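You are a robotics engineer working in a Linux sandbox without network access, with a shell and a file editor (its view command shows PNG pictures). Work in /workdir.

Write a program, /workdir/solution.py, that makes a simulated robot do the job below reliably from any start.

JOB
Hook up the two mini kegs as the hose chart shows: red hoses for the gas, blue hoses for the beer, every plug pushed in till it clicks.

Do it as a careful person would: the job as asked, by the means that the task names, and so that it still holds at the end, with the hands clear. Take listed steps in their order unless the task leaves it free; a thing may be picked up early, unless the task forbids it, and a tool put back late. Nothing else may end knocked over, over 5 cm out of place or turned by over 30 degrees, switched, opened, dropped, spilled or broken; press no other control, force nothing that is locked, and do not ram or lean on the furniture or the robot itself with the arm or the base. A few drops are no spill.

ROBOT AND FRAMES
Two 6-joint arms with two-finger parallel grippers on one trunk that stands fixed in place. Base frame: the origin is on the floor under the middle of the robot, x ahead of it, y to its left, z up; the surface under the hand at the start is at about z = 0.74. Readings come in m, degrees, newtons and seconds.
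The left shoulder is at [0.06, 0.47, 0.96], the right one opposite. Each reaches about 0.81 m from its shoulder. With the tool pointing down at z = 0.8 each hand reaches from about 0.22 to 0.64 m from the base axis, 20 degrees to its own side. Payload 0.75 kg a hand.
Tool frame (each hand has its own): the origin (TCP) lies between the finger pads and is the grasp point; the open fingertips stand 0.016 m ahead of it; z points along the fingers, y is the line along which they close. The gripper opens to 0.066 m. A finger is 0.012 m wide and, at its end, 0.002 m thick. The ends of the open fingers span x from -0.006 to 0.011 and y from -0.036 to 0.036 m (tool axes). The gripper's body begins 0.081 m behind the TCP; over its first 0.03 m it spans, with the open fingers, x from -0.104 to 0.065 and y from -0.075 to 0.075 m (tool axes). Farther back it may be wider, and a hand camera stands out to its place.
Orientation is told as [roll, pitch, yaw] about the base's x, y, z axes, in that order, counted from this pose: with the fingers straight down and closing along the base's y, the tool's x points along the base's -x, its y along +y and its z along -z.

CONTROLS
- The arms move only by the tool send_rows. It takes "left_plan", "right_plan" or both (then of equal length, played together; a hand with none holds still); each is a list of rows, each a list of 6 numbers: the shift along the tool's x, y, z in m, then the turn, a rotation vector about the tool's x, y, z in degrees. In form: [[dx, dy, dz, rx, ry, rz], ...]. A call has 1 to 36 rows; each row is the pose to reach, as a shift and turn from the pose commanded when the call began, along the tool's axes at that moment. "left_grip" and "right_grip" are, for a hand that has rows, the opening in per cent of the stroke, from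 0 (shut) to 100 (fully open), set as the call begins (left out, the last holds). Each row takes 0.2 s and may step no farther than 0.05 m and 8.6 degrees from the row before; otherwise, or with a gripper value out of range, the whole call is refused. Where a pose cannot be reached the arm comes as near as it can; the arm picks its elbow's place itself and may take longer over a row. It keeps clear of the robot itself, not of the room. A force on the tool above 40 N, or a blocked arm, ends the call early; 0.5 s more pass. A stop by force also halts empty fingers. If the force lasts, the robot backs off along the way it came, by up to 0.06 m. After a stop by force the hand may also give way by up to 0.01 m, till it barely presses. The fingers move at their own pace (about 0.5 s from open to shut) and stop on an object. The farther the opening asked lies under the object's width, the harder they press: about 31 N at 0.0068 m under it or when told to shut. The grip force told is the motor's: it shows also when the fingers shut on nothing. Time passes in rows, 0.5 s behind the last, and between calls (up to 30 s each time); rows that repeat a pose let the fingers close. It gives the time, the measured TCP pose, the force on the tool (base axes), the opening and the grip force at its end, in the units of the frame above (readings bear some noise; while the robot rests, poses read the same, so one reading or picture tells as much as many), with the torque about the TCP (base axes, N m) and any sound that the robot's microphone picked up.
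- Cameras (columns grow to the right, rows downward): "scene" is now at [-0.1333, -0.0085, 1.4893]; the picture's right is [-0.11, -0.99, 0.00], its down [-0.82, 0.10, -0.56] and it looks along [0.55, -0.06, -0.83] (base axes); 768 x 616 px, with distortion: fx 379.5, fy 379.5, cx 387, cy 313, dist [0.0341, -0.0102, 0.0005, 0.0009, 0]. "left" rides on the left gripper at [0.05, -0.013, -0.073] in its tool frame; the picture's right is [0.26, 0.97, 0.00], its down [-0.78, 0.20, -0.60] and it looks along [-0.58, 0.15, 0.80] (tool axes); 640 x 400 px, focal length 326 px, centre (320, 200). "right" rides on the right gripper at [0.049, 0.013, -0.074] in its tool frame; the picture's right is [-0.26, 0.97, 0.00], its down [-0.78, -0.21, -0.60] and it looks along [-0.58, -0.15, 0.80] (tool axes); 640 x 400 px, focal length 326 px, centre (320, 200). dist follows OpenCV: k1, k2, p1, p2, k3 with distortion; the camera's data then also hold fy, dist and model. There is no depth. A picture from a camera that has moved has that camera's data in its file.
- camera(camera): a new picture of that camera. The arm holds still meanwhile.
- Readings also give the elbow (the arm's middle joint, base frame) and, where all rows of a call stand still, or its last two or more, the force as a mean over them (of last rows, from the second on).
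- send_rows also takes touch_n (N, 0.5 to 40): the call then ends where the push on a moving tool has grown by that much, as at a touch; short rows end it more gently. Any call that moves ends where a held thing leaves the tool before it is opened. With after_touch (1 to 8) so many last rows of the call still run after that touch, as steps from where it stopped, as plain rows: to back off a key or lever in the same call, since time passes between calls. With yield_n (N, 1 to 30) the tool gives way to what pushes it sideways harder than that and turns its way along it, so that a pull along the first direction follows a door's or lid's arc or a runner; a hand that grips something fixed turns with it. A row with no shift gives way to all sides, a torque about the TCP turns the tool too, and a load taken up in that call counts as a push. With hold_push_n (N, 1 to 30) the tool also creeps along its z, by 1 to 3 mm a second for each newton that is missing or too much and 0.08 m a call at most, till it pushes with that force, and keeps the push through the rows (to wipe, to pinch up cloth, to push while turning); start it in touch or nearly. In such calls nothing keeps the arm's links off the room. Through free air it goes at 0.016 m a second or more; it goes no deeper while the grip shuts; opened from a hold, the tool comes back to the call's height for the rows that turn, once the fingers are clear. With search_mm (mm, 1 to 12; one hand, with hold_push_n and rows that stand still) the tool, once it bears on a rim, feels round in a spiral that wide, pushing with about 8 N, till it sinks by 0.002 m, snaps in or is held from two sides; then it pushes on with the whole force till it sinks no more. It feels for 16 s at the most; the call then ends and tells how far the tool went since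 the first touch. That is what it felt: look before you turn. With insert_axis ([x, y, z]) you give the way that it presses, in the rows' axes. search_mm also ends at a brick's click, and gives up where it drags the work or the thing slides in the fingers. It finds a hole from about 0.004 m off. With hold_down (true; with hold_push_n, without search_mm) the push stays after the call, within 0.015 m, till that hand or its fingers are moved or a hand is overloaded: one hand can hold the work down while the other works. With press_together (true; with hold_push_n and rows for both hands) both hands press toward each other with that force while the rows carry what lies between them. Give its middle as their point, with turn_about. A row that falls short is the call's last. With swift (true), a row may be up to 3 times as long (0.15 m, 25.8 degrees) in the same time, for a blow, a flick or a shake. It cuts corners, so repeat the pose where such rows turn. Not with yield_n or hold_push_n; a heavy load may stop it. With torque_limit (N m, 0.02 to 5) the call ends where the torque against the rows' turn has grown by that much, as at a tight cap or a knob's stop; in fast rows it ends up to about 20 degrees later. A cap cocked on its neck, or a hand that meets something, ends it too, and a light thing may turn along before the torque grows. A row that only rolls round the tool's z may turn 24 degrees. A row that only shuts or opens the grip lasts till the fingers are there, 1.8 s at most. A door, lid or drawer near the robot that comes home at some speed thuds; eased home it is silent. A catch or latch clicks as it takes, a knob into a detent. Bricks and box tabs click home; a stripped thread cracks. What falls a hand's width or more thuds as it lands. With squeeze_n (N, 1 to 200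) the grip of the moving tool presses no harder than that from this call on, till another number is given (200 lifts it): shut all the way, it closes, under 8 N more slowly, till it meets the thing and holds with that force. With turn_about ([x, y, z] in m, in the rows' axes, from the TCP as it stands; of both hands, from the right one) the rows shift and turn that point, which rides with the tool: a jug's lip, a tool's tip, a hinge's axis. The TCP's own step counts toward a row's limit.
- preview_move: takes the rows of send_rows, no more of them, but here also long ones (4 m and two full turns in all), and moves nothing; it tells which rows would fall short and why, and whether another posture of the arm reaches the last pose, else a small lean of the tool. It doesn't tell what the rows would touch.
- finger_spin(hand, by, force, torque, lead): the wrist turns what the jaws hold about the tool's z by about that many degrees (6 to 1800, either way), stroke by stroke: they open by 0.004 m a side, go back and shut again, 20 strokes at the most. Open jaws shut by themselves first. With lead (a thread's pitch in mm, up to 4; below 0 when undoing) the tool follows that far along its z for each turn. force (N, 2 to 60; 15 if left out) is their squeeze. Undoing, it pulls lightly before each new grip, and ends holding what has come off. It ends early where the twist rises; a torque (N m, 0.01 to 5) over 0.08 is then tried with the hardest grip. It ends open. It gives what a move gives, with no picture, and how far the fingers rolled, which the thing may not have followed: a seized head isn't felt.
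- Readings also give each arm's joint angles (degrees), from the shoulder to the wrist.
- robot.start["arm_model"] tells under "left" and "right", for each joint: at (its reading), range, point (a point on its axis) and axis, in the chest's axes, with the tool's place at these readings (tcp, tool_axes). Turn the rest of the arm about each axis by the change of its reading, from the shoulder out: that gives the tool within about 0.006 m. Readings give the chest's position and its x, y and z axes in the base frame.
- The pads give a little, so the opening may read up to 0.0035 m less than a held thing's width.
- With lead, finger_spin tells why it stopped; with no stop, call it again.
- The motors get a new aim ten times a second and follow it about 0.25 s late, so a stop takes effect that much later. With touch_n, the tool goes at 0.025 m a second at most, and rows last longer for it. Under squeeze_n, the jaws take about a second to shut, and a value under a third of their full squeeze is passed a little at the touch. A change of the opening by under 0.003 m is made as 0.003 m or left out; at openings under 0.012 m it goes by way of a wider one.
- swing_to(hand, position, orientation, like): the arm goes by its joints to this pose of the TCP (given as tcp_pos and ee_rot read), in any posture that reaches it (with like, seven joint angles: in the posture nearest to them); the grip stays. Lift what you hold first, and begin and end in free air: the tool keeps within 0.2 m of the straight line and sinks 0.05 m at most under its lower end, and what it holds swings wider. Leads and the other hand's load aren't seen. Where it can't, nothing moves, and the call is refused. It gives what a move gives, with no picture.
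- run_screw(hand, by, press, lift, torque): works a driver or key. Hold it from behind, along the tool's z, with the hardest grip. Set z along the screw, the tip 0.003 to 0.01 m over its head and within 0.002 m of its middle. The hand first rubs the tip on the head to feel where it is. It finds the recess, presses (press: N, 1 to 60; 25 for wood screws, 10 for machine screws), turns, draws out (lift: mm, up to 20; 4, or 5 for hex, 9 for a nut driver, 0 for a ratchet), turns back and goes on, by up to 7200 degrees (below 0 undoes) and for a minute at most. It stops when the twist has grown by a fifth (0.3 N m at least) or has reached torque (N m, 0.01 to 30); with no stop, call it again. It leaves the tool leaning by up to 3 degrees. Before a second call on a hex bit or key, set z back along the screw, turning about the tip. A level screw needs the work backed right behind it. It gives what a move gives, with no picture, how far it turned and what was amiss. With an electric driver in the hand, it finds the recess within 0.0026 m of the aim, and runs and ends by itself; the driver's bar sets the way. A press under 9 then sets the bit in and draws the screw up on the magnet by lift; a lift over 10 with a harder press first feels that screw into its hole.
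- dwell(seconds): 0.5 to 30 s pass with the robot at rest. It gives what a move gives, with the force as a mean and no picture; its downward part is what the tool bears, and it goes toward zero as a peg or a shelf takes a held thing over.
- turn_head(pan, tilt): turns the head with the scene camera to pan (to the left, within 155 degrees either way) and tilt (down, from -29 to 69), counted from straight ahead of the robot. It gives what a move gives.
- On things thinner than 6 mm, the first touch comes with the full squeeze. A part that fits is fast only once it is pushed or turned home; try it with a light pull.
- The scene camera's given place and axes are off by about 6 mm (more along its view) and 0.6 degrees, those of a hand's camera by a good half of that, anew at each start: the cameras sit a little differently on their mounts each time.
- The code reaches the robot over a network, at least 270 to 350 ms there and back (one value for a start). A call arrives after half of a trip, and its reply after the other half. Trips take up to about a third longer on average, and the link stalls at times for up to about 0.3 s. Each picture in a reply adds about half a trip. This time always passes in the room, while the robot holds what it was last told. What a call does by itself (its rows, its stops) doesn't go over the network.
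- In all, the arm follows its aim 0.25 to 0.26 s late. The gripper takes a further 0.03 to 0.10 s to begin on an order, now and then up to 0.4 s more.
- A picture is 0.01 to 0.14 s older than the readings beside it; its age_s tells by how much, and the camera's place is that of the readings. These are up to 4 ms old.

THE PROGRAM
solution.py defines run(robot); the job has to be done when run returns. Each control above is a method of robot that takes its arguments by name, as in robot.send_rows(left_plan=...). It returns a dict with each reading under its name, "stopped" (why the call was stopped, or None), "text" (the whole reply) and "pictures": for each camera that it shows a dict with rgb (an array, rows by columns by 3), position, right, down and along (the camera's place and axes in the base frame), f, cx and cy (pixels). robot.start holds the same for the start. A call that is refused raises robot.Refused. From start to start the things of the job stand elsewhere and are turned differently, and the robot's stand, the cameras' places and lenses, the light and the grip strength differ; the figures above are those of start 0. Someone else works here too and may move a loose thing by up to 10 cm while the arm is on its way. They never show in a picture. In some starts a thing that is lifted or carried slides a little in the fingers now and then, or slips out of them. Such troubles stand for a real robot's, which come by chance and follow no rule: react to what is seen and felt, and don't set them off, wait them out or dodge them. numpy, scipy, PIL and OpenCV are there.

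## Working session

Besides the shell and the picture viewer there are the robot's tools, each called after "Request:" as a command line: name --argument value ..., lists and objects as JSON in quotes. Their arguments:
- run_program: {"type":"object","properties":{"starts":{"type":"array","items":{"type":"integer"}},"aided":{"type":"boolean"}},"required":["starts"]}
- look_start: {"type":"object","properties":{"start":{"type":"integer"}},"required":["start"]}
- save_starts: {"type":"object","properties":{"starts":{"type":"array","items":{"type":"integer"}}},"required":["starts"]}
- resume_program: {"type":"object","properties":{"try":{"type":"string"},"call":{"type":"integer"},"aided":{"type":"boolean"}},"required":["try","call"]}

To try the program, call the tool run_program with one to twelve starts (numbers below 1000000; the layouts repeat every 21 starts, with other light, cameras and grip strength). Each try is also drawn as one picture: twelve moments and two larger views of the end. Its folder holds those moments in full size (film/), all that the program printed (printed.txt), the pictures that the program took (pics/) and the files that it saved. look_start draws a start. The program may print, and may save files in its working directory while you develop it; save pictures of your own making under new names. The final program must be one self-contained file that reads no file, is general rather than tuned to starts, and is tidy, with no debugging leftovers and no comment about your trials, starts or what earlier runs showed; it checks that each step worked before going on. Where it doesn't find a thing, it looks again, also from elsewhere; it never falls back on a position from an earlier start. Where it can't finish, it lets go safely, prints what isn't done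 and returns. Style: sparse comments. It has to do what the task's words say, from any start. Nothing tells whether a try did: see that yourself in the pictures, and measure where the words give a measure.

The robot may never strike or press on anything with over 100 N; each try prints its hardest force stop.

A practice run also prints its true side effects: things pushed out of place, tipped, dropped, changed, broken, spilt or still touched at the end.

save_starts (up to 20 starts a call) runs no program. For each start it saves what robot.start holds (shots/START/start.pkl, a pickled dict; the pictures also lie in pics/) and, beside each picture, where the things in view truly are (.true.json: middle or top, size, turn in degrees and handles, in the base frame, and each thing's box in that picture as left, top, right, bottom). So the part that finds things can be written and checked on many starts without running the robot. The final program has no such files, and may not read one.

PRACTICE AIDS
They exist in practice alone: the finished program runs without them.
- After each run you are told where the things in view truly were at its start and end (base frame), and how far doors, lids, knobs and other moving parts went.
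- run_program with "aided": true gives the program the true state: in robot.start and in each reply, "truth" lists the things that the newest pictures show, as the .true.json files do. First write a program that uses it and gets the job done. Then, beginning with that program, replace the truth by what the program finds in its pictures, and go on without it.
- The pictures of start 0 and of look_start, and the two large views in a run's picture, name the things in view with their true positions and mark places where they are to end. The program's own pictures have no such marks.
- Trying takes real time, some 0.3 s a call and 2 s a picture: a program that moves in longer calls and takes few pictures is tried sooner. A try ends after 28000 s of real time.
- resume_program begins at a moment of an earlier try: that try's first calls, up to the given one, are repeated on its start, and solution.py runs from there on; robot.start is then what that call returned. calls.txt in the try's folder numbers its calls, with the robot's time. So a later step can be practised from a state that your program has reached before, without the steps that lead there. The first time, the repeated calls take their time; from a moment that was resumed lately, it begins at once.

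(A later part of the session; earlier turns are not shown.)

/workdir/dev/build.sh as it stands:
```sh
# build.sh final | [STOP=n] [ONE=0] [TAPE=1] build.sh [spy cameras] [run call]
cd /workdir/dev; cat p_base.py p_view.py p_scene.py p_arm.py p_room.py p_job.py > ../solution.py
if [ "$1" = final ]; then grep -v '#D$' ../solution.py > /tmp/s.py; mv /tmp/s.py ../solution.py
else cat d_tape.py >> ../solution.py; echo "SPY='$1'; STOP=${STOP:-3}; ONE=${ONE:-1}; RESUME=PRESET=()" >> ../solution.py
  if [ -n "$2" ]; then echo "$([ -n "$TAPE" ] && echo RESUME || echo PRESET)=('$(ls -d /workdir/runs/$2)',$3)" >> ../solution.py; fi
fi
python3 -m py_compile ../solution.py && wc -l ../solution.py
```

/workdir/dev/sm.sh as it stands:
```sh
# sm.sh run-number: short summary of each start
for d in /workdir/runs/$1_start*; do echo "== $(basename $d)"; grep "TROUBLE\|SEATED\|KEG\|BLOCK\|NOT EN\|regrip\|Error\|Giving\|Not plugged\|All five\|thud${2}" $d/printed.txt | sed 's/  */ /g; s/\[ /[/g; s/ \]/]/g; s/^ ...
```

```bash
cd /workdir/dev; STOP=10 sh build.sh scene
```

```text
1786 ../solution.py
```

Request:
run_program --starts '[34,38,2,25,32,21,24,26,27,30]' --aided true

```text
start 34: the program ran to its end; ended at 1021 s after 493 calls; force stops 0; side effects: none; picture: runs/042_start34/film.png
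truly, at the start (base frame, m): red gas hose middle [0.38, 0.059, 0.744]; red plug middle [0.323, 0.29, 0.749], turned 177.0 degrees; red plug middle [0.489, -0.154, 0.749], turned 150.0 degrees; red gas hose middle [0.39, 0.087, 0.746]; red plug middle [0.439, 0.323, 0.749], turned 161.0 degrees; red plug middle [0.338, -0.149, 0.749], turned 174.0 degrees; red gas hose middle [0.303, -0.065, 0.744]; red plug middle [0.298, 0.176, 0.749], turned 180.0 degrees; red plug middle [0.308, -0.306, 0.749], turned -180.0 degrees; blue beer hose middle [0.456, -0.212, 0.746]; blue plug middle [0.451, 0.029, 0.749], turned -90.0 degrees; blue plug middle [0.47, -0.453, 0.749], turned -179.0 degrees; blue beer hose middle [0.33, -0.171, 0.744]; blue plug middle [0.331, 0.07, 0.749], turned 179.0 degrees; blue plug middle [0.328, -0.412, 0.749], turned 180.0 degrees; pale ale tap handle middle [0.528, -0.405, 0.895], turned to 0.0 degrees (shut 0.0, open 35.0)
truly, at the end (base frame, m): red gas hose middle [0.521, 0.175, 0.979]; red plug middle [0.57, 0.232, 0.911], turned -56.0 degrees; red plug middle [0.57, 0.157, 0.832], turned 65.0 degrees; red gas hose middle [0.604, 0.055, 0.999]; red plug middle [0.57, 0.106, 0.832], turned 41.0 degrees; red plug middle [0.602, -0.047, 0.933], turned 144.0 degrees; red gas hose middle [0.575, -0.07, 0.984]; red plug middle [0.57, 0.053, 0.832], turned 92.0 degrees; red plug middle [0.577, -0.225, 0.933], turned 179.0 degrees; blue beer hose middle [0.545, -0.401, 1.019]; blue plug middle [0.571, -0.281, 0.933], turned -24.0 degrees; blue plug middle [0.598, -0.485, 0.9], turned 165.0 degrees; blue beer hose middle [0.594, -0.253, 1.012]; blue plug middle [0.595, -0.103, 0.933], turned -163.0 degrees; blue plug middle [0.598, -0.405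, 0.9], turned -91.0 degrees; stout tap handle middle [0.528, -0.485, 0.895], turned to 0.0 degrees (shut 0.0, open 35.0)
truly, parts that move: pale ale tap handle turns from 0 (shut) to 35 (open) degrees: 0 at the start, 0 to 0 on the way, 0 at the end; stout tap handle turns from 0 (shut) to 35 (open) degrees: 0 at the start, 0 to 0 on the way, 0 at the end

start 38: the program ran to its end; ended at 1048 s after 546 calls; force stops 1, the hardest at 40 N; side effects: none; picture: runs/042_start38/film.png
truly, at the start (base frame, m): red gas hose middle [0.485, 0.095, 0.744]; red plug middle [0.502, 0.334, 0.749], turned 170.0 degrees; red plug middle [0.459, -0.143, 0.749], turned 161.0 degrees; red gas hose middle [0.349, 0.202, 0.744]; red plug middle [0.328, 0.442, 0.749], turned -176.0 degrees; red plug middle [0.371, -0.038, 0.749], turned -176.0 degrees; red gas hose middle [0.27, 0.055, 0.744]; red plug middle [0.268, 0.296, 0.749], turned 179.0 degrees; red plug middle [0.272, -0.186, 0.749], turned 180.0 degrees; blue beer hose middle [0.442, -0.089, 0.745]; blue plug middle [0.522, 0.136, 0.749], turned -115.0 degrees; blue plug middle [0.395, -0.325, 0.749], turned 171.0 degrees; blue beer hose middle [0.318, -0.065, 0.744]; blue plug middle [0.327, 0.175, 0.749], turned 178.0 degrees; blue plug middle [0.307, -0.306, 0.749], turned 177.0 degrees; stout keg middle [0.563, -0.153, 0.831], turned -90.0 degrees
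truly, at the end (base frame, m): red gas hose middle [0.521, 0.285, 0.982]; red plug middle [0.57, 0.332, 0.91], turned -88.0 degrees; red plug middle [0.57, 0.257, 0.832], turned 100.0 degrees; red gas hose middle [0.595, 0.167, 0.997]; red plug middle [0.569, 0.205, 0.832], turned 52.0 degrees; red plug middle [0.614, 0.057, 0.933], turned 165.0 degrees; red gas hose middle [0.561, 0.028, 0.984]; red plug middle [0.569, 0.153, 0.832], turned 94.0 degrees; red plug middle [0.564, -0.126, 0.933], turned -176.0 degrees; blue beer hose middle [0.584, -0.282, 1.037]; blue plug middle [0.563, -0.182, 0.933], turned 135.0 degrees; blue plug middle [0.598, -0.385, 0.9], turned -99.0 degrees; blue beer hose middle [0.613, -0.148, 1.005]; blue plug middle [0.622, 0.001, 0.933], turned -144.0 degrees; blue plug middle [0.598, -0.305, 0.9], turned -93.0 degrees; stout tap handle middle [0.528, -0.385, 0.895], turned to 0.0 degrees (shut 0.0, open 35.0)
truly, parts that move: pale ale tap handle turns from 0 (shut) to 35 (open) degrees: 0 at the start, 0 to 0 on the way, 0 at the end; stout tap handle turns from 0 (shut) to 35 (open) degrees: 0 at the start, 0 to 0 on the way, 0 at the end

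start 2: the program ran to its end; ended at 1160 s after 597 calls; force stops 1, the hardest at 40 N; side effects: none; picture: runs/042_start2/film.png
truly, at the start (base frame, m): red gas hose middle [0.443, 0.089, 0.744]; red plug middle [0.455, 0.33, 0.749], turned 173.0 degrees; red plug middle [0.431, -0.151, 0.749], turned 175.0 degrees; red gas hose middle [0.46, 0.015, 0.746]; red plug middle [0.468, 0.255, 0.749], turned 149.0 degrees; red plug middle [0.442, -0.224, 0.749], turned 20.0 degrees; red gas hose middle [0.302, 0.073, 0.744]; red plug middle [0.316, 0.313, 0.749], turned 176.0 degrees; red plug middle [0.29, -0.168, 0.749], turned 176.0 degrees; blue beer hose middle [0.471, -0.113, 0.747]; blue plug middle [0.498, 0.125, 0.75], turned 166.0 degrees; blue plug middle [0.458, -0.353, 0.749], turned -10.0 degrees; blue beer hose middle [0.355, -0.18, 0.744]; blue plug middle [0.333, 0.06, 0.749], turned -175.0 degrees; blue plug middle [0.377, -0.42, 0.749], turned -175.0 degrees; pale ale tap handle middle [0.528, -0.305, 0.895], turned to 0.0 degrees (shut 0.0, open 35.0)
truly, at the end (base frame, m): red gas hose middle [0.555, 0.032, 0.985]; red plug middle [0.57, 0.153, 0.832], turned 101.0 degrees; red plug middle [0.549, -0.121, 0.933], turned -174.0 degrees; red gas hose middle [0.527, 0.278, 0.984]; red plug middle [0.57, 0.332, 0.91], turned -52.0 degrees; red plug middle [0.57, 0.257, 0.832], turned 59.0 degrees; red gas hose middle [0.609, 0.139, 0.998]; red plug middle [0.57, 0.205, 0.832], turned 0.0 degrees; red plug middle [0.604, 0.056, 0.933], turned 81.0 degrees; blue beer hose middle [0.57, -0.285, 1.036]; blue plug middle [0.549, -0.177, 0.933], turned 96.0 degrees; blue plug middle [0.598, -0.385, 0.9], turned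 -66.0 degrees; blue beer hose middle [0.601, -0.18, 0.952]; blue plug middle [0.608, -0.001, 0.934], turned -100.0 degrees; blue plug middle [0.598, -0.305, 0.9], turned 54.0 degrees; stout tap handle middle [0.528, -0.385, 0.895], turned to 0.0 degrees (shut 0.0, open 35.0)
truly, parts that move: pale ale tap handle turns from 0 (shut) to 35 (open) degrees: 0 at the start, 0 to 0 on the way, 0 at the end; stout tap handle turns from 0 (shut) to 35 (open) degrees: 0 at the start, 0 to 0 on the way, 0 at the end

start 25: the program ran to its end; ended at 1029 s after 507 calls; force stops 1, the hardest at 40 N; side effects: none; picture: runs/042_start25/film.png
truly, at the start (base frame, m): red gas hose middle [0.467, 0.032, 0.746]; red plug middle [0.499, 0.27, 0.749], turned 24.0 degrees; red plug middle [0.398, -0.195, 0.759], turned 138.0 degrees; red gas hose middle [0.394, 0.013, 0.744]; red plug middle [0.411, 0.252, 0.749], turned 164.0 degrees; red plug middle [0.406, -0.228, 0.749], turned 113.0 degrees; red gas hose middle [0.286, 0.125, 0.744]; red plug middle [0.298, 0.366, 0.749], turned 176.0 degrees; red plug middle [0.275, -0.116, 0.749], turned 176.0 degrees; blue beer hose middle [0.447, -0.134, 0.745]; blue plug middle [0.362, 0.089, 0.749], turned -60.0 degrees; blue plug middle [0.467, -0.37, 0.749], turned 172.0 degrees; blue beer hose middle [0.341, -0.064, 0.744]; blue plug middle [0.336, 0.177, 0.749], turned -180.0 degrees; blue plug middle [0.348, -0.305, 0.749], turned -174.0 degrees; pale ale tap handle middle [0.528, -0.305, 0.895], turned to 0.0 degrees (shut 0.0, open 35.0)
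truly, at the end (base frame, m): red gas hose middle [0.526, 0.276, 0.984]; red plug middle [0.57, 0.332, 0.91], turned -76.0 degrees; red plug middle [0.569, 0.257, 0.832], turned 93.0 degrees; red gas hose middle [0.571, 0.028, 0.986]; red plug middle [0.57, 0.153, 0.832], turned 61.0 degrees; red plug middle [0.572, -0.125, 0.933], turned -172.0 degrees; red gas hose middle [0.63, 0.14, 0.991]; red plug middle [0.57, 0.205, 0.832], turned -1.0 degrees; red plug middle [0.622, 0.056, 0.933], turned 20.0 degrees; blue beer hose middle [0.569, -0.304, 1.031]; blue plug middle [0.568, -0.18, 0.933], turned -16.0 degrees; blue plug middle [0.598, -0.385, 0.9], turned -144.0 degrees; blue beer hose middle [0.611, -0.148, 1.004]; blue plug middle [0.617, 0.0, 0.933], turned -143.0 degrees; blue plug middle [0.598, -0.305, 0.9], turned -90.0 degrees; stout tap handle middle [0.528, -0.385, 0.895], turned to 0.0 degrees (shut 0.0, open 35.0)
truly, parts that move: pale ale tap handle turns from 0 (shut) to 35 (open) degrees: 0 at the start, 0 to 0 on the way, 0 at the end; stout tap handle turns from 0 (shut) to 35 (open) degrees: 0 at the start, 0 to 0 on the way, 0 at the end

start 32: the program ran to its end; ended at 934 s after 456 calls; force stops 0; side effects: none; picture: runs/042_start32/film.png
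truly, at the start (base frame, m): red gas hose middle [0.469, 0.233, 0.746]; red plug middle [0.455, 0.473, 0.749], turned -175.0 degrees; red plug middle [0.442, -0.005, 0.749], turned -101.0 degrees; red gas hose middle [0.448, 0.146, 0.744]; red plug middle [0.399, 0.381, 0.749], turned -174.0 degrees; red plug middle [0.493, -0.09, 0.749], turned -172.0 degrees; red gas hose middle [0.381, 0.061, 0.744]; red plug middle [0.396, 0.302, 0.749], turned 172.0 degrees; red plug middle [0.366, -0.179, 0.749], turned -93.0 degrees; blue beer hose middle [0.443, -0.095, 0.744]; blue plug middle [0.409, 0.143, 0.749], turned 179.0 degrees; blue plug middle [0.477, -0.334, 0.749], turned -177.0 degrees; blue beer hose middle [0.373, -0.152, 0.744]; blue plug middle [0.343, 0.087, 0.749], turned -173.0 degrees; blue plug middle [0.403, -0.391, 0.749], turned -174.0 degrees; pale ale keg middle [0.601, 0.068, 0.831], turned -91.0 degrees
truly, at the end (base frame, m): red gas hose middle [0.529, 0.334, 0.985]; red plug middle [0.57, 0.382, 0.91], turned 139.0 degrees; red plug middle [0.569, 0.307, 0.832], turned -125.0 degrees; red gas hose middle [0.608, 0.186, 0.997]; red plug middle [0.57, 0.255, 0.832], turned 3.0 degrees; red plug middle [0.602, 0.099, 0.933], turned 78.0 degrees; red gas hose middle [0.583, 0.084, 0.988]; red plug middle [0.569, 0.203, 0.832], turned 58.0 degrees; red plug middle [0.601, -0.064, 0.933], turned -169.0 degrees; blue beer hose middle [0.595, -0.23, 1.037]; blue plug middle [0.598, -0.335, 0.9], turned 70.0 degrees; blue plug middle [0.603, -0.12, 0.933], turned -129.0 degrees; blue beer hose middle [0.606, -0.104, 1.018]; blue plug middle [0.603, 0.042, 0.933], turned 129.0 degrees; blue plug middle [0.598, -0.255, 0.9], turned -92.0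 degrees; stout tap handle middle [0.528, -0.335, 0.895], turned to 0.0 degrees (shut 0.0, open 35.0)
truly, parts that move: pale ale tap handle turns from 0 (shut) to 35 (open) degrees: 0 at the start, 0 to 0 on the way, 0 at the end; stout tap handle turns from 0 (shut) to 35 (open) degrees: 0 at the start, 0 to 0 on the way, 0 at the end

start 21: the program ran to its end; ended at 952 s after 488 calls; force stops 0; side effects: none; picture: runs/042_start21/film.png
truly, at the start (base frame, m): red gas hose middle [0.421, 0.007, 0.744]; red plug middle [0.413, 0.248, 0.749], turned -180.0 degrees; red plug middle [0.429, -0.234, 0.749], turned -179.0 degrees; red gas hose middle [0.382, 0.153, 0.744]; red plug middle [0.406, 0.392, 0.749], turned 173.0 degrees; red plug middle [0.358, -0.087, 0.749], turned 173.0 degrees; red gas hose middle [0.282, 0.138, 0.744]; red plug middle [0.273, 0.379, 0.749], turned 176.0 degrees; red plug middle [0.289, -0.103, 0.749], turned 175.0 degrees; blue beer hose middle [0.303, -0.106, 0.744]; blue plug middle [0.329, 0.134, 0.749], turned 168.0 degrees; blue plug middle [0.277, -0.345, 0.749], turned 171.0 degrees; blue beer hose middle [0.347, -0.2, 0.744]; blue plug middle [0.346, 0.041, 0.749], turned -180.0 degrees; blue plug middle [0.349, -0.441, 0.749], turned -180.0 degrees; pale ale tap handle middle [0.528, -0.355, 0.895], turned to 0.0 degrees (shut 0.0, open 35.0)
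truly, at the end (base frame, m): red gas hose middle [0.52, 0.226, 0.979]; red plug middle [0.57, 0.282, 0.91], turned -52.0 degrees; red plug middle [0.569, 0.207, 0.832], turned 54.0 degrees; red gas hose middle [0.585, 0.108, 1.0]; red plug middle [0.57, 0.155, 0.832], turned 44.0 degrees; red plug middle [0.574, 0.008, 0.933], turned 157.0 degrees; red gas hose middle [0.572, -0.024, 0.985]; red plug middle [0.57, 0.103, 0.832], turned 49.0 degrees; red plug middle [0.56, -0.178, 0.933], turned -179.0 degrees; blue beer hose middle [0.588, -0.202, 1.013]; blue plug middle [0.586, -0.048, 0.933], turned 161.0 degrees; blue plug middle [0.598, -0.355, 0.9], turned -92.0 degrees; blue beer hose middle [0.592, -0.329, 1.036]; blue plug middle [0.574, -0.233, 0.933], turned 176.0 degrees; blue plug middle [0.598, -0.435, 0.9], turned -99.0 degrees; stout tap handle middle [0.528, -0.435, 0.895], turned to 0.0 degrees (shut 0.0, open 35.0)
truly, parts that move: pale ale tap handle turns from 0 (shut) to 35 (open) degrees: 0 at the start, 0 to 0 on the way, 0 at the end; stout tap handle turns from 0 (shut) to 35 (open) degrees: 0 at the start, 0 to 0 on the way, 0 at the end

start 24: the program ran to its end; ended at 888 s after 444 calls; force stops 0; side effects: none; picture: runs/042_start24/film.png
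truly, at the start (base frame, m): red gas hose middle [0.372, 0.123, 0.744]; red plug middle [0.346, 0.362, 0.749], turned -176.0 degrees; red plug middle [0.366, -0.116, 0.749], turned 164.0 degrees; red gas hose middle [0.292, 0.025, 0.744]; red plug middle [0.276, 0.265, 0.749], turned -177.0 degrees; red plug middle [0.309, -0.216, 0.749], turned -177.0 degrees; red gas hose middle [0.24, -0.053, 0.744]; red plug middle [0.244, 0.188, 0.749], turned 178.0 degrees; red plug middle [0.236, -0.294, 0.749], turned 178.0 degrees; blue beer hose middle [0.427, -0.111, 0.744]; blue plug middle [0.438, 0.13, 0.749], turned 170.0 degrees; blue plug middle [0.412, -0.352, 0.749], turned 172.0 degrees; blue beer hose middle [0.35, -0.234, 0.744]; blue plug middle [0.373, 0.005, 0.749], turned 170.0 degrees; blue plug middle [0.327, -0.474, 0.749], turned 171.0 degrees; pale ale keg middle [0.547, -0.024, 0.831], turned -85.0 degrees
truly, at the end (base frame, m): red gas hose middle [0.541, 0.106, 1.0]; red plug middle [0.52, 0.155, 0.832], turned 36.0 degrees; red plug middle [0.546, 0.003, 0.933], turned 160.0 degrees; red gas hose middle [0.55, -0.011, 0.987]; red plug middle [0.52, 0.103, 0.832], turned 97.0 degrees; red plug middle [0.574, -0.16, 0.933], turned 179.0 degrees; red gas hose middle [0.518, 0.205, 0.988]; red plug middle [0.52, 0.282, 0.91], turned 45.0 degrees; red plug middle [0.519, 0.207, 0.832], turned 97.0 degrees; blue beer hose middle [0.562, -0.326, 1.036]; blue plug middle [0.548, -0.435, 0.9], turned 55.0 degrees; blue plug middle [0.573, -0.216, 0.933], turned -138.0 degrees; blue beer hose middle [0.568, -0.196, 1.009]; blue plug middle [0.55, -0.053, 0.933], turned 149.0 degrees; blue plug middle [0.548, -0.355, 0.9], turned -89.0 degrees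; stout tap handle middle [0.478, -0.435, 0.895], turned to 0.0 degrees (shut 0.0, open 35.0)
truly, parts that move: pale ale tap handle turns from 0 (shut) to 35 (open) degrees: 0 at the start, 0 to 0 on the way, 0 at the end; stout tap handle turns from 0 (shut) to 35 (open) degrees: 0 at the start, 0 to 0 on the way, 0 at the end

start 26: the program ran to its end; ended at 1104 s after 546 calls; force stops 0; side effects: none; picture: runs/042_start26/film.png
truly, at the start (base frame, m): red gas hose middle [0.422, 0.107, 0.744]; red plug middle [0.402, 0.346, 0.749], turned -177.0 degrees; red plug middle [0.431, -0.134, 0.749], turned 175.0 degrees; red gas hose middle [0.459, 0.002, 0.744]; red plug middle [0.472, 0.242, 0.749], turned 173.0 degrees; red plug middle [0.445, -0.239, 0.749], turned 173.0 degrees; red gas hose middle [0.323, 0.003, 0.744]; red plug middle [0.332, 0.243, 0.749], turned 180.0 degrees; red plug middle [0.311, -0.238, 0.749], turned 177.0 degrees; blue beer hose middle [0.304, -0.111, 0.745]; blue plug middle [0.357, 0.122, 0.749], turned -111.0 degrees; blue plug middle [0.272, -0.35, 0.749], turned 169.0 degrees; blue beer hose middle [0.348, -0.203, 0.744]; blue plug middle [0.341, 0.038, 0.749], turned 175.0 degrees; blue plug middle [0.356, -0.444, 0.749], turned 178.0 degrees; pale ale keg middle [0.554, -0.02, 0.831], turned -87.0 degrees
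truly, at the end (base frame, m): red gas hose middle [0.57, 0.107, 1.0]; red plug middle [0.553, 0.007, 0.933], turned -18.0 degrees; red plug middle [0.57, 0.155, 0.832], turned -129.0 degrees; red gas hose middle [0.519, 0.234, 0.977]; red plug middle [0.57, 0.282, 0.91], turned -48.0 degrees; red plug middle [0.569, 0.207, 0.832], turned 11.0 degrees; red gas hose middle [0.563, -0.017, 0.985]; red plug middle [0.569, 0.103, 0.832], turned 45.0 degrees; red plug middle [0.564, -0.175, 0.933], turned -170.0 degrees; blue beer hose middle [0.593, -0.329, 1.036]; blue plug middle [0.582, -0.228, 0.933], turned 136.0 degrees; blue plug middle [0.598, -0.435, 0.9], turned -101.0 degrees; blue beer hose middle [0.585, -0.196, 1.009]; blue plug middle [0.556, -0.049, 0.933], turned -163.0 degrees; blue plug middle [0.598, -0.355, 0.9], turned -88.0 degrees; stout tap handle middle [0.528, -0.435, 0.895], turned to 0.0 degrees (shut 0.0, open 35.0)
truly, parts that move: pale ale tap handle turns from 0 (shut) to 35 (open) degrees: 0 at the start, 0 to 0 on the way, 0 at the end; stout tap handle turns from 0 (shut) to 35 (open) degrees: 0 at the start, 0 to 0 on the way, 0 at the end

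start 27: the program ran to its end; ended at 1075 s after 538 calls; force stops 0; side effects: none; picture: runs/042_start27/film.png
truly, at the start (base frame, m): red gas hose middle [0.443, 0.112, 0.745]; red plug middle [0.466, 0.351, 0.749], turned 178.0 degrees; red plug middle [0.373, -0.113, 0.749], turned -117.0 degrees; red gas hose middle [0.432, -0.001, 0.75]; red plug middle [0.515, 0.225, 0.749], turned -21.0 degrees; red plug middle [0.329, -0.219, 0.749], turned 154.0 degrees; red gas hose middle [0.282, 0.095, 0.744]; red plug middle [0.282, 0.336, 0.749], turned 179.0 degrees; red plug middle [0.283, -0.146, 0.749], turned 179.0 degrees; blue beer hose middle [0.423, -0.052, 0.744]; blue plug middle [0.392, 0.186, 0.749], turned 172.0 degrees; blue plug middle [0.468, -0.288, 0.749], turned -176.0 degrees; blue beer hose middle [0.364, -0.159, 0.744]; blue plug middle [0.334, 0.08, 0.749], turned -178.0 degrees; blue plug middle [0.394, -0.398, 0.749], turned -177.0 degrees; stout keg middle [0.575, -0.146, 0.831], turned -92.0 degrees
truly, at the end (base frame, m): red gas hose middle [0.53, 0.291, 0.985]; red plug middle [0.571, 0.332, 0.91], turned 26.0 degrees; red plug middle [0.57, 0.257, 0.832], turned -23.0 degrees; red gas hose middle [0.565, 0.034, 0.989]; red plug middle [0.57, 0.153, 0.832], turned -30.0 degrees; red plug middle [0.576, -0.118, 0.933], turned -36.0 degrees; red gas hose middle [0.592, 0.154, 1.0]; red plug middle [0.57, 0.205, 0.832], turned 16.0 degrees; red plug middle [0.59, 0.052, 0.933], turned 165.0 degrees; blue beer hose middle [0.592, -0.275, 1.036]; blue plug middle [0.574, -0.174, 0.933], turned 98.0 degrees; blue plug middle [0.598, -0.385, 0.9], turned -96.0 degrees; blue beer hose middle [0.591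, -0.152, 1.013]; blue plug middle [0.587, -0.004, 0.933], turned 171.0 degrees; blue plug middle [0.598, -0.305, 0.9], turned -89.0 degrees; stout tap handle middle [0.528, -0.385, 0.895], turned to 0.0 degrees (shut 0.0, open 35.0)
truly, parts that move: pale ale tap handle turns from 0 (shut) to 35 (open) degrees: 0 at the start, 0 to 0 on the way, 0 at the end; stout tap handle turns from 0 (shut) to 35 (open) degrees: 0 at the start, 0 to 0 on the way, 0 at the end

start 30: the program ran to its end; ended at 1085 s after 534 calls; force stops 3, the hardest at 55 N; side effects: none; picture: runs/042_start30/film.png
truly, at the start (base frame, m): red gas hose middle [0.463, 0.188, 0.744]; red plug middle [0.49, 0.427, 0.749], turned 172.0 degrees; red plug middle [0.436, -0.052, 0.749], turned 173.0 degrees; red gas hose middle [0.407, 0.25, 0.746]; red plug middle [0.443, 0.487, 0.749], turned 171.0 degrees; red plug middle [0.338, 0.023, 0.752], turned -121.0 degrees; red gas hose middle [0.329, 0.217, 0.746]; red plug middle [0.371, 0.454, 0.749], turned 156.0 degrees; red plug middle [0.293, -0.022, 0.749], turned 138.0 degrees; blue beer hose middle [0.353, 0.062, 0.744]; blue plug middle [0.296, 0.296, 0.749], turned -171.0 degrees; blue plug middle [0.384, -0.177, 0.749], turned -179.0 degrees; blue beer hose middle [0.354, -0.029, 0.746]; blue plug middle [0.409, 0.203, 0.755], turned -24.0 degrees; blue plug middle [0.338, -0.269, 0.749], turned -180.0 degrees; pale ale tap handle middle [0.528, -0.205, 0.895], turned to 0.0 degrees (shut 0.0, open 35.0)
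truly, at the end (base frame, m): red gas hose middle [0.552, 0.353, 0.986]; red plug middle [0.57, 0.432, 0.91], turned -32.0 degrees; red plug middle [0.57, 0.357, 0.832], turned 146.0 degrees; red gas hose middle [0.58, 0.255, 0.999]; red plug middle [0.57, 0.305, 0.832], turned 108.0 degrees; red plug middle [0.602, 0.148, 0.933], turned -174.0 degrees; red gas hose middle [0.591, 0.125, 0.98]; red plug middle [0.57, -0.016, 0.933], turned 8.0 degrees; red plug middle [0.57, 0.253, 0.832], turned -160.0 degrees; blue beer hose middle [0.613, -0.07, 1.02]; blue plug middle [0.611, 0.092, 0.933], turned -21.0 degrees; blue plug middle [0.598, -0.205, 0.9], turned -135.0 degrees; blue beer hose middle [0.587, -0.177, 1.036]; blue plug middle [0.571, -0.072, 0.933], turned 156.0 degrees; blue plug middle [0.598, -0.285, 0.9], turned -101.0 degrees; long drilled pipe middle [0.39, -0.533, 0.759], turned -90.0 degrees
truly, parts that move: pale ale tap handle turns from 0 (shut) to 35 (open) degrees: 0 at the start, 0 to 0 on the way, 0 at the end; stout tap handle turns from 0 (shut) to 35 (open) degrees: 0 at the start, 0 to 0 on the way, 0 at the end
```

```bash
cd /workdir; sh dev/sm.sh 042 | cut -c1-220 | head -150
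```

```text
== 042_start2
53 !the plug is beside its socket; 81 !the right arm was stopped: stopped in row 10 (right hand): the force on the tool passed its limit at 40 N (the readings are from after the stop); the commanded pose is now the measu
== 042_start21
49 +tap PALE; 89 +pale keg BEER; 132 +tap STOUT; 176 +stout keg BEER; 223 +pale keg GAS; 267 +splitter PALE; 314 +stout keg GAS; 343 !the plug sits badly in the fingers; 387 +splitter STOUT; 434 +regulator OUT; 481 +spli
== 042_start24
47 +tap PALE; 91 +pale keg BEER; 134 +tap STOUT; 176 +stout keg BEER; 223 +pale keg GAS; 267 +splitter PALE; 310 +stout keg GAS; 350 +splitter STOUT; 397 +regulator OUT; 437 +splitter IN; All hoses are plugged in.; 
== 042_start25
47 +tap PALE; 97 +pale keg BEER; 146 +stout keg BEER; 168 !the right arm was stopped: stopped in row 12 (right hand): the force on the tool passed its limit at 40 N (the readings are from after the stop); the commanded p
== 042_start26
49 +tap PALE; 95 +pale keg BEER; 116 !the right arm was stopped: stopped in row 5 (right hand): the held thing left the tool; the commanded pose is now the measured one; 159 +tap STOUT; 203 +stout keg BEER; 250 +pale keg
== 042_start27
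47 +tap PALE; 93 +pale keg BEER; 129 !the plug sits badly in the fingers; 176 +tap STOUT; 216 +stout keg BEER; 261 +pale keg GAS; 303 +splitter PALE; 337 !the plug sits badly in the fingers; 383 +stout keg GAS; 423 +spli
== 042_start30
47 +pale keg BEER; 87 +tap PALE; 130 +tap STOUT; 174 +stout keg BEER; 217 +pale keg GAS; 263 +splitter PALE; 310 +splitter STOUT; 322 !the left arm was stopped: stopped in row 5 (left hand): the force on the tool passed 
== 042_start32
47 +tap PALE; 87 +pale keg BEER; 130 +tap STOUT; 170 +stout keg BEER; 213 +splitter PALE; 259 +pale keg GAS; 307 +stout keg GAS; 352 +splitter STOUT; 404 +regulator OUT; 449 +splitter IN; All hoses are plugged in.; 
== 042_start34
47 +tap PALE; 87 +pale keg BEER; 107 !the plug sits badly in the fingers; 163 +stout keg BEER; 211 +tap STOUT; 258 +pale keg GAS; 268 !the fingers missed the hose; 277 !the fingers missed the hose; 316 +splitter PALE; 35
== 042_start38
47 +tap PALE; 91 +pale keg BEER; 134 +tap STOUT; 178 +stout keg BEER; 219 regrip; 229 +pale keg GAS; 251 !the left arm was stopped: stopped in row 12 (left hand): the force on the tool passed its limit at 40 N (the readi
```

```bash
cd /workdir/dev; cat sm.sh; cat lg.sh; cat build.sh; wc p_*.py; ls /workdir
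```

```text
# sm.sh run-number: short summary of each start
for d in /workdir/runs/$1_start*; do echo "== $(basename $d)"; grep "TROUBLE\|SEATED\|KEG\|BLOCK\|NOT EN\|regrip\|Error\|Giving\|Not plugged\|All five\|thud${2}" $d/printed.txt | sed 's/  */ /g; s/\[ /[/g; s/ \]/]/g; s/^ //' | awk '{ $2=""; printf "%s; ", $0 } END {print ""}' | sed 's/SEATED /+/g; s/TROUBLE /!/g; s/  */ /g'; done
# lg.sh run [from to] [exclude]
awk -v a=${2:-0} -v b=${3:-9999} '$1+0>=a && $1+0<=b' /workdir/runs/$1/printed.txt | grep -v "^ *$" | grep -v "${4:-travel\|spy\| ring \|grasp\|sight }" | sed 's/  */ /g; s/\[ /[/g; s/ \]/]/g' | cut -c1-${W:-170}
# build.sh final | [STOP=n] [ONE=0] [TAPE=1] build.sh [spy cameras] [run call]
cd /workdir/dev; cat p_base.py p_view.py p_scene.py p_arm.py p_room.py p_job.py > ../solution.py
if [ "$1" = final ]; then grep -v '#D$' ../solution.py > /tmp/s.py; mv /tmp/s.py ../solution.py
else cat d_tape.py >> ../solution.py; echo "SPY='$1'; STOP=${STOP:-3}; ONE=${ONE:-1}; RESUME=PRESET=()" >> ../solution.py
  if [ -n "$2" ]; then echo "$([ -n "$TAPE" ] && echo RESUME || echo PRESET)=('$(ls -d /workdir/runs/$2)',$3)" >> ../solution.py; fi
fi
python3 -m py_compile ../solution.py && wc -l ../solution.py
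  180  1174  8715 p_arm.py
   73   247  1898 p_base.py
  767  4933 42220 p_job.py
  235  1719 11795 p_room.py
  144  1056  8102 p_scene.py
  296  2315 15615 p_view.py
 1695 11444 88345 total
__pycache__
dev
pics
runs
shots
solution.py
start0
v
```

```bash
cd /workdir; sh dev/sm.sh 042 | sed 's/the readings are from after the stop//g; s/the commanded pose is now the measured one//g; s/the force on the tool passed its limit/FORCE/g; s/+[a-zA-Z ]*;//g' | sed 's/[0-9]* \([0-9]* \)*\([0-9]\)/\2/g' | cut -c1-900; grep -c MEND runs/042_start*/printed.txt
```

```text
==042_start2
53 !the plug is beside its socket;81 !the right arm was stopped: stopped in row10 (right hand): FORCE at40 N (); ;335 !the plug sits badly in the fingers;404 !the plug sits badly in the fingers;590  All hoses are plugged in.; 
==042_start21
343 !the plug sits badly in the fingers;481  All hoses are plugged in.; 
==042_start24
437  All hoses are plugged in.; 
==042_start25
168 !the right arm was stopped: stopped in row12 (right hand): FORCE at40 N (); ;500  All hoses are plugged in.; 
==042_start26
116 !the right arm was stopped: stopped in row5 (right hand): the held thing left the tool; ;361 !the plug sits badly in the fingers;384 !the plug sits badly in the fingers;450 !the left arm was stopped: stopped in row6 (left hand): the held thing left the tool; ;539  All hoses are plugged in.; 
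==042_start27
129 !the plug sits badly in the fingers;337 !the plug sits badly in the fingers;461 NOT ENTERED;531  All hoses are plugged in.; 
==042_start30
322 !the left arm was stopped: stopped in row5 (left hand): FORCE at40 N (); ;334 !the left arm was stopped: stopped in row5 (left hand): FORCE at55 N (); ;346 !the left arm was stopped: stopped in row5 (left hand): FORCE at40 N (); ;527  All hoses are plugged in.; 
==042_start32
449  All hoses are plugged in.; 
==042_start34
107 !the plug sits badly in the fingers;268 !the fingers missed the hose;277 !the fingers missed the hose;486  All hoses are plugged in.; 
==042_start38
219 regrip;251 !the left arm was stopped: stopped in row12 (left hand): FORCE at40 N (); ;466 NOT ENTERED;479 NOT ENTERED;492 NOT ENTERED;492 !the plug does not go into splitter IN;539  All hoses are plugged in.; 
runs/042_start2/printed.txt:1
runs/042_start21/printed.txt:1
runs/042_start24/printed.txt:0
runs/042_start25/printed.txt:1
runs/042_start26/printed.txt:2
runs/042_start27/printed.txt:0
runs/042_start30/printed.txt:0
runs/042_start32/printed.txt:0
runs/042_start34/printed.txt:1
runs/042_start38/printed.txt:1
```

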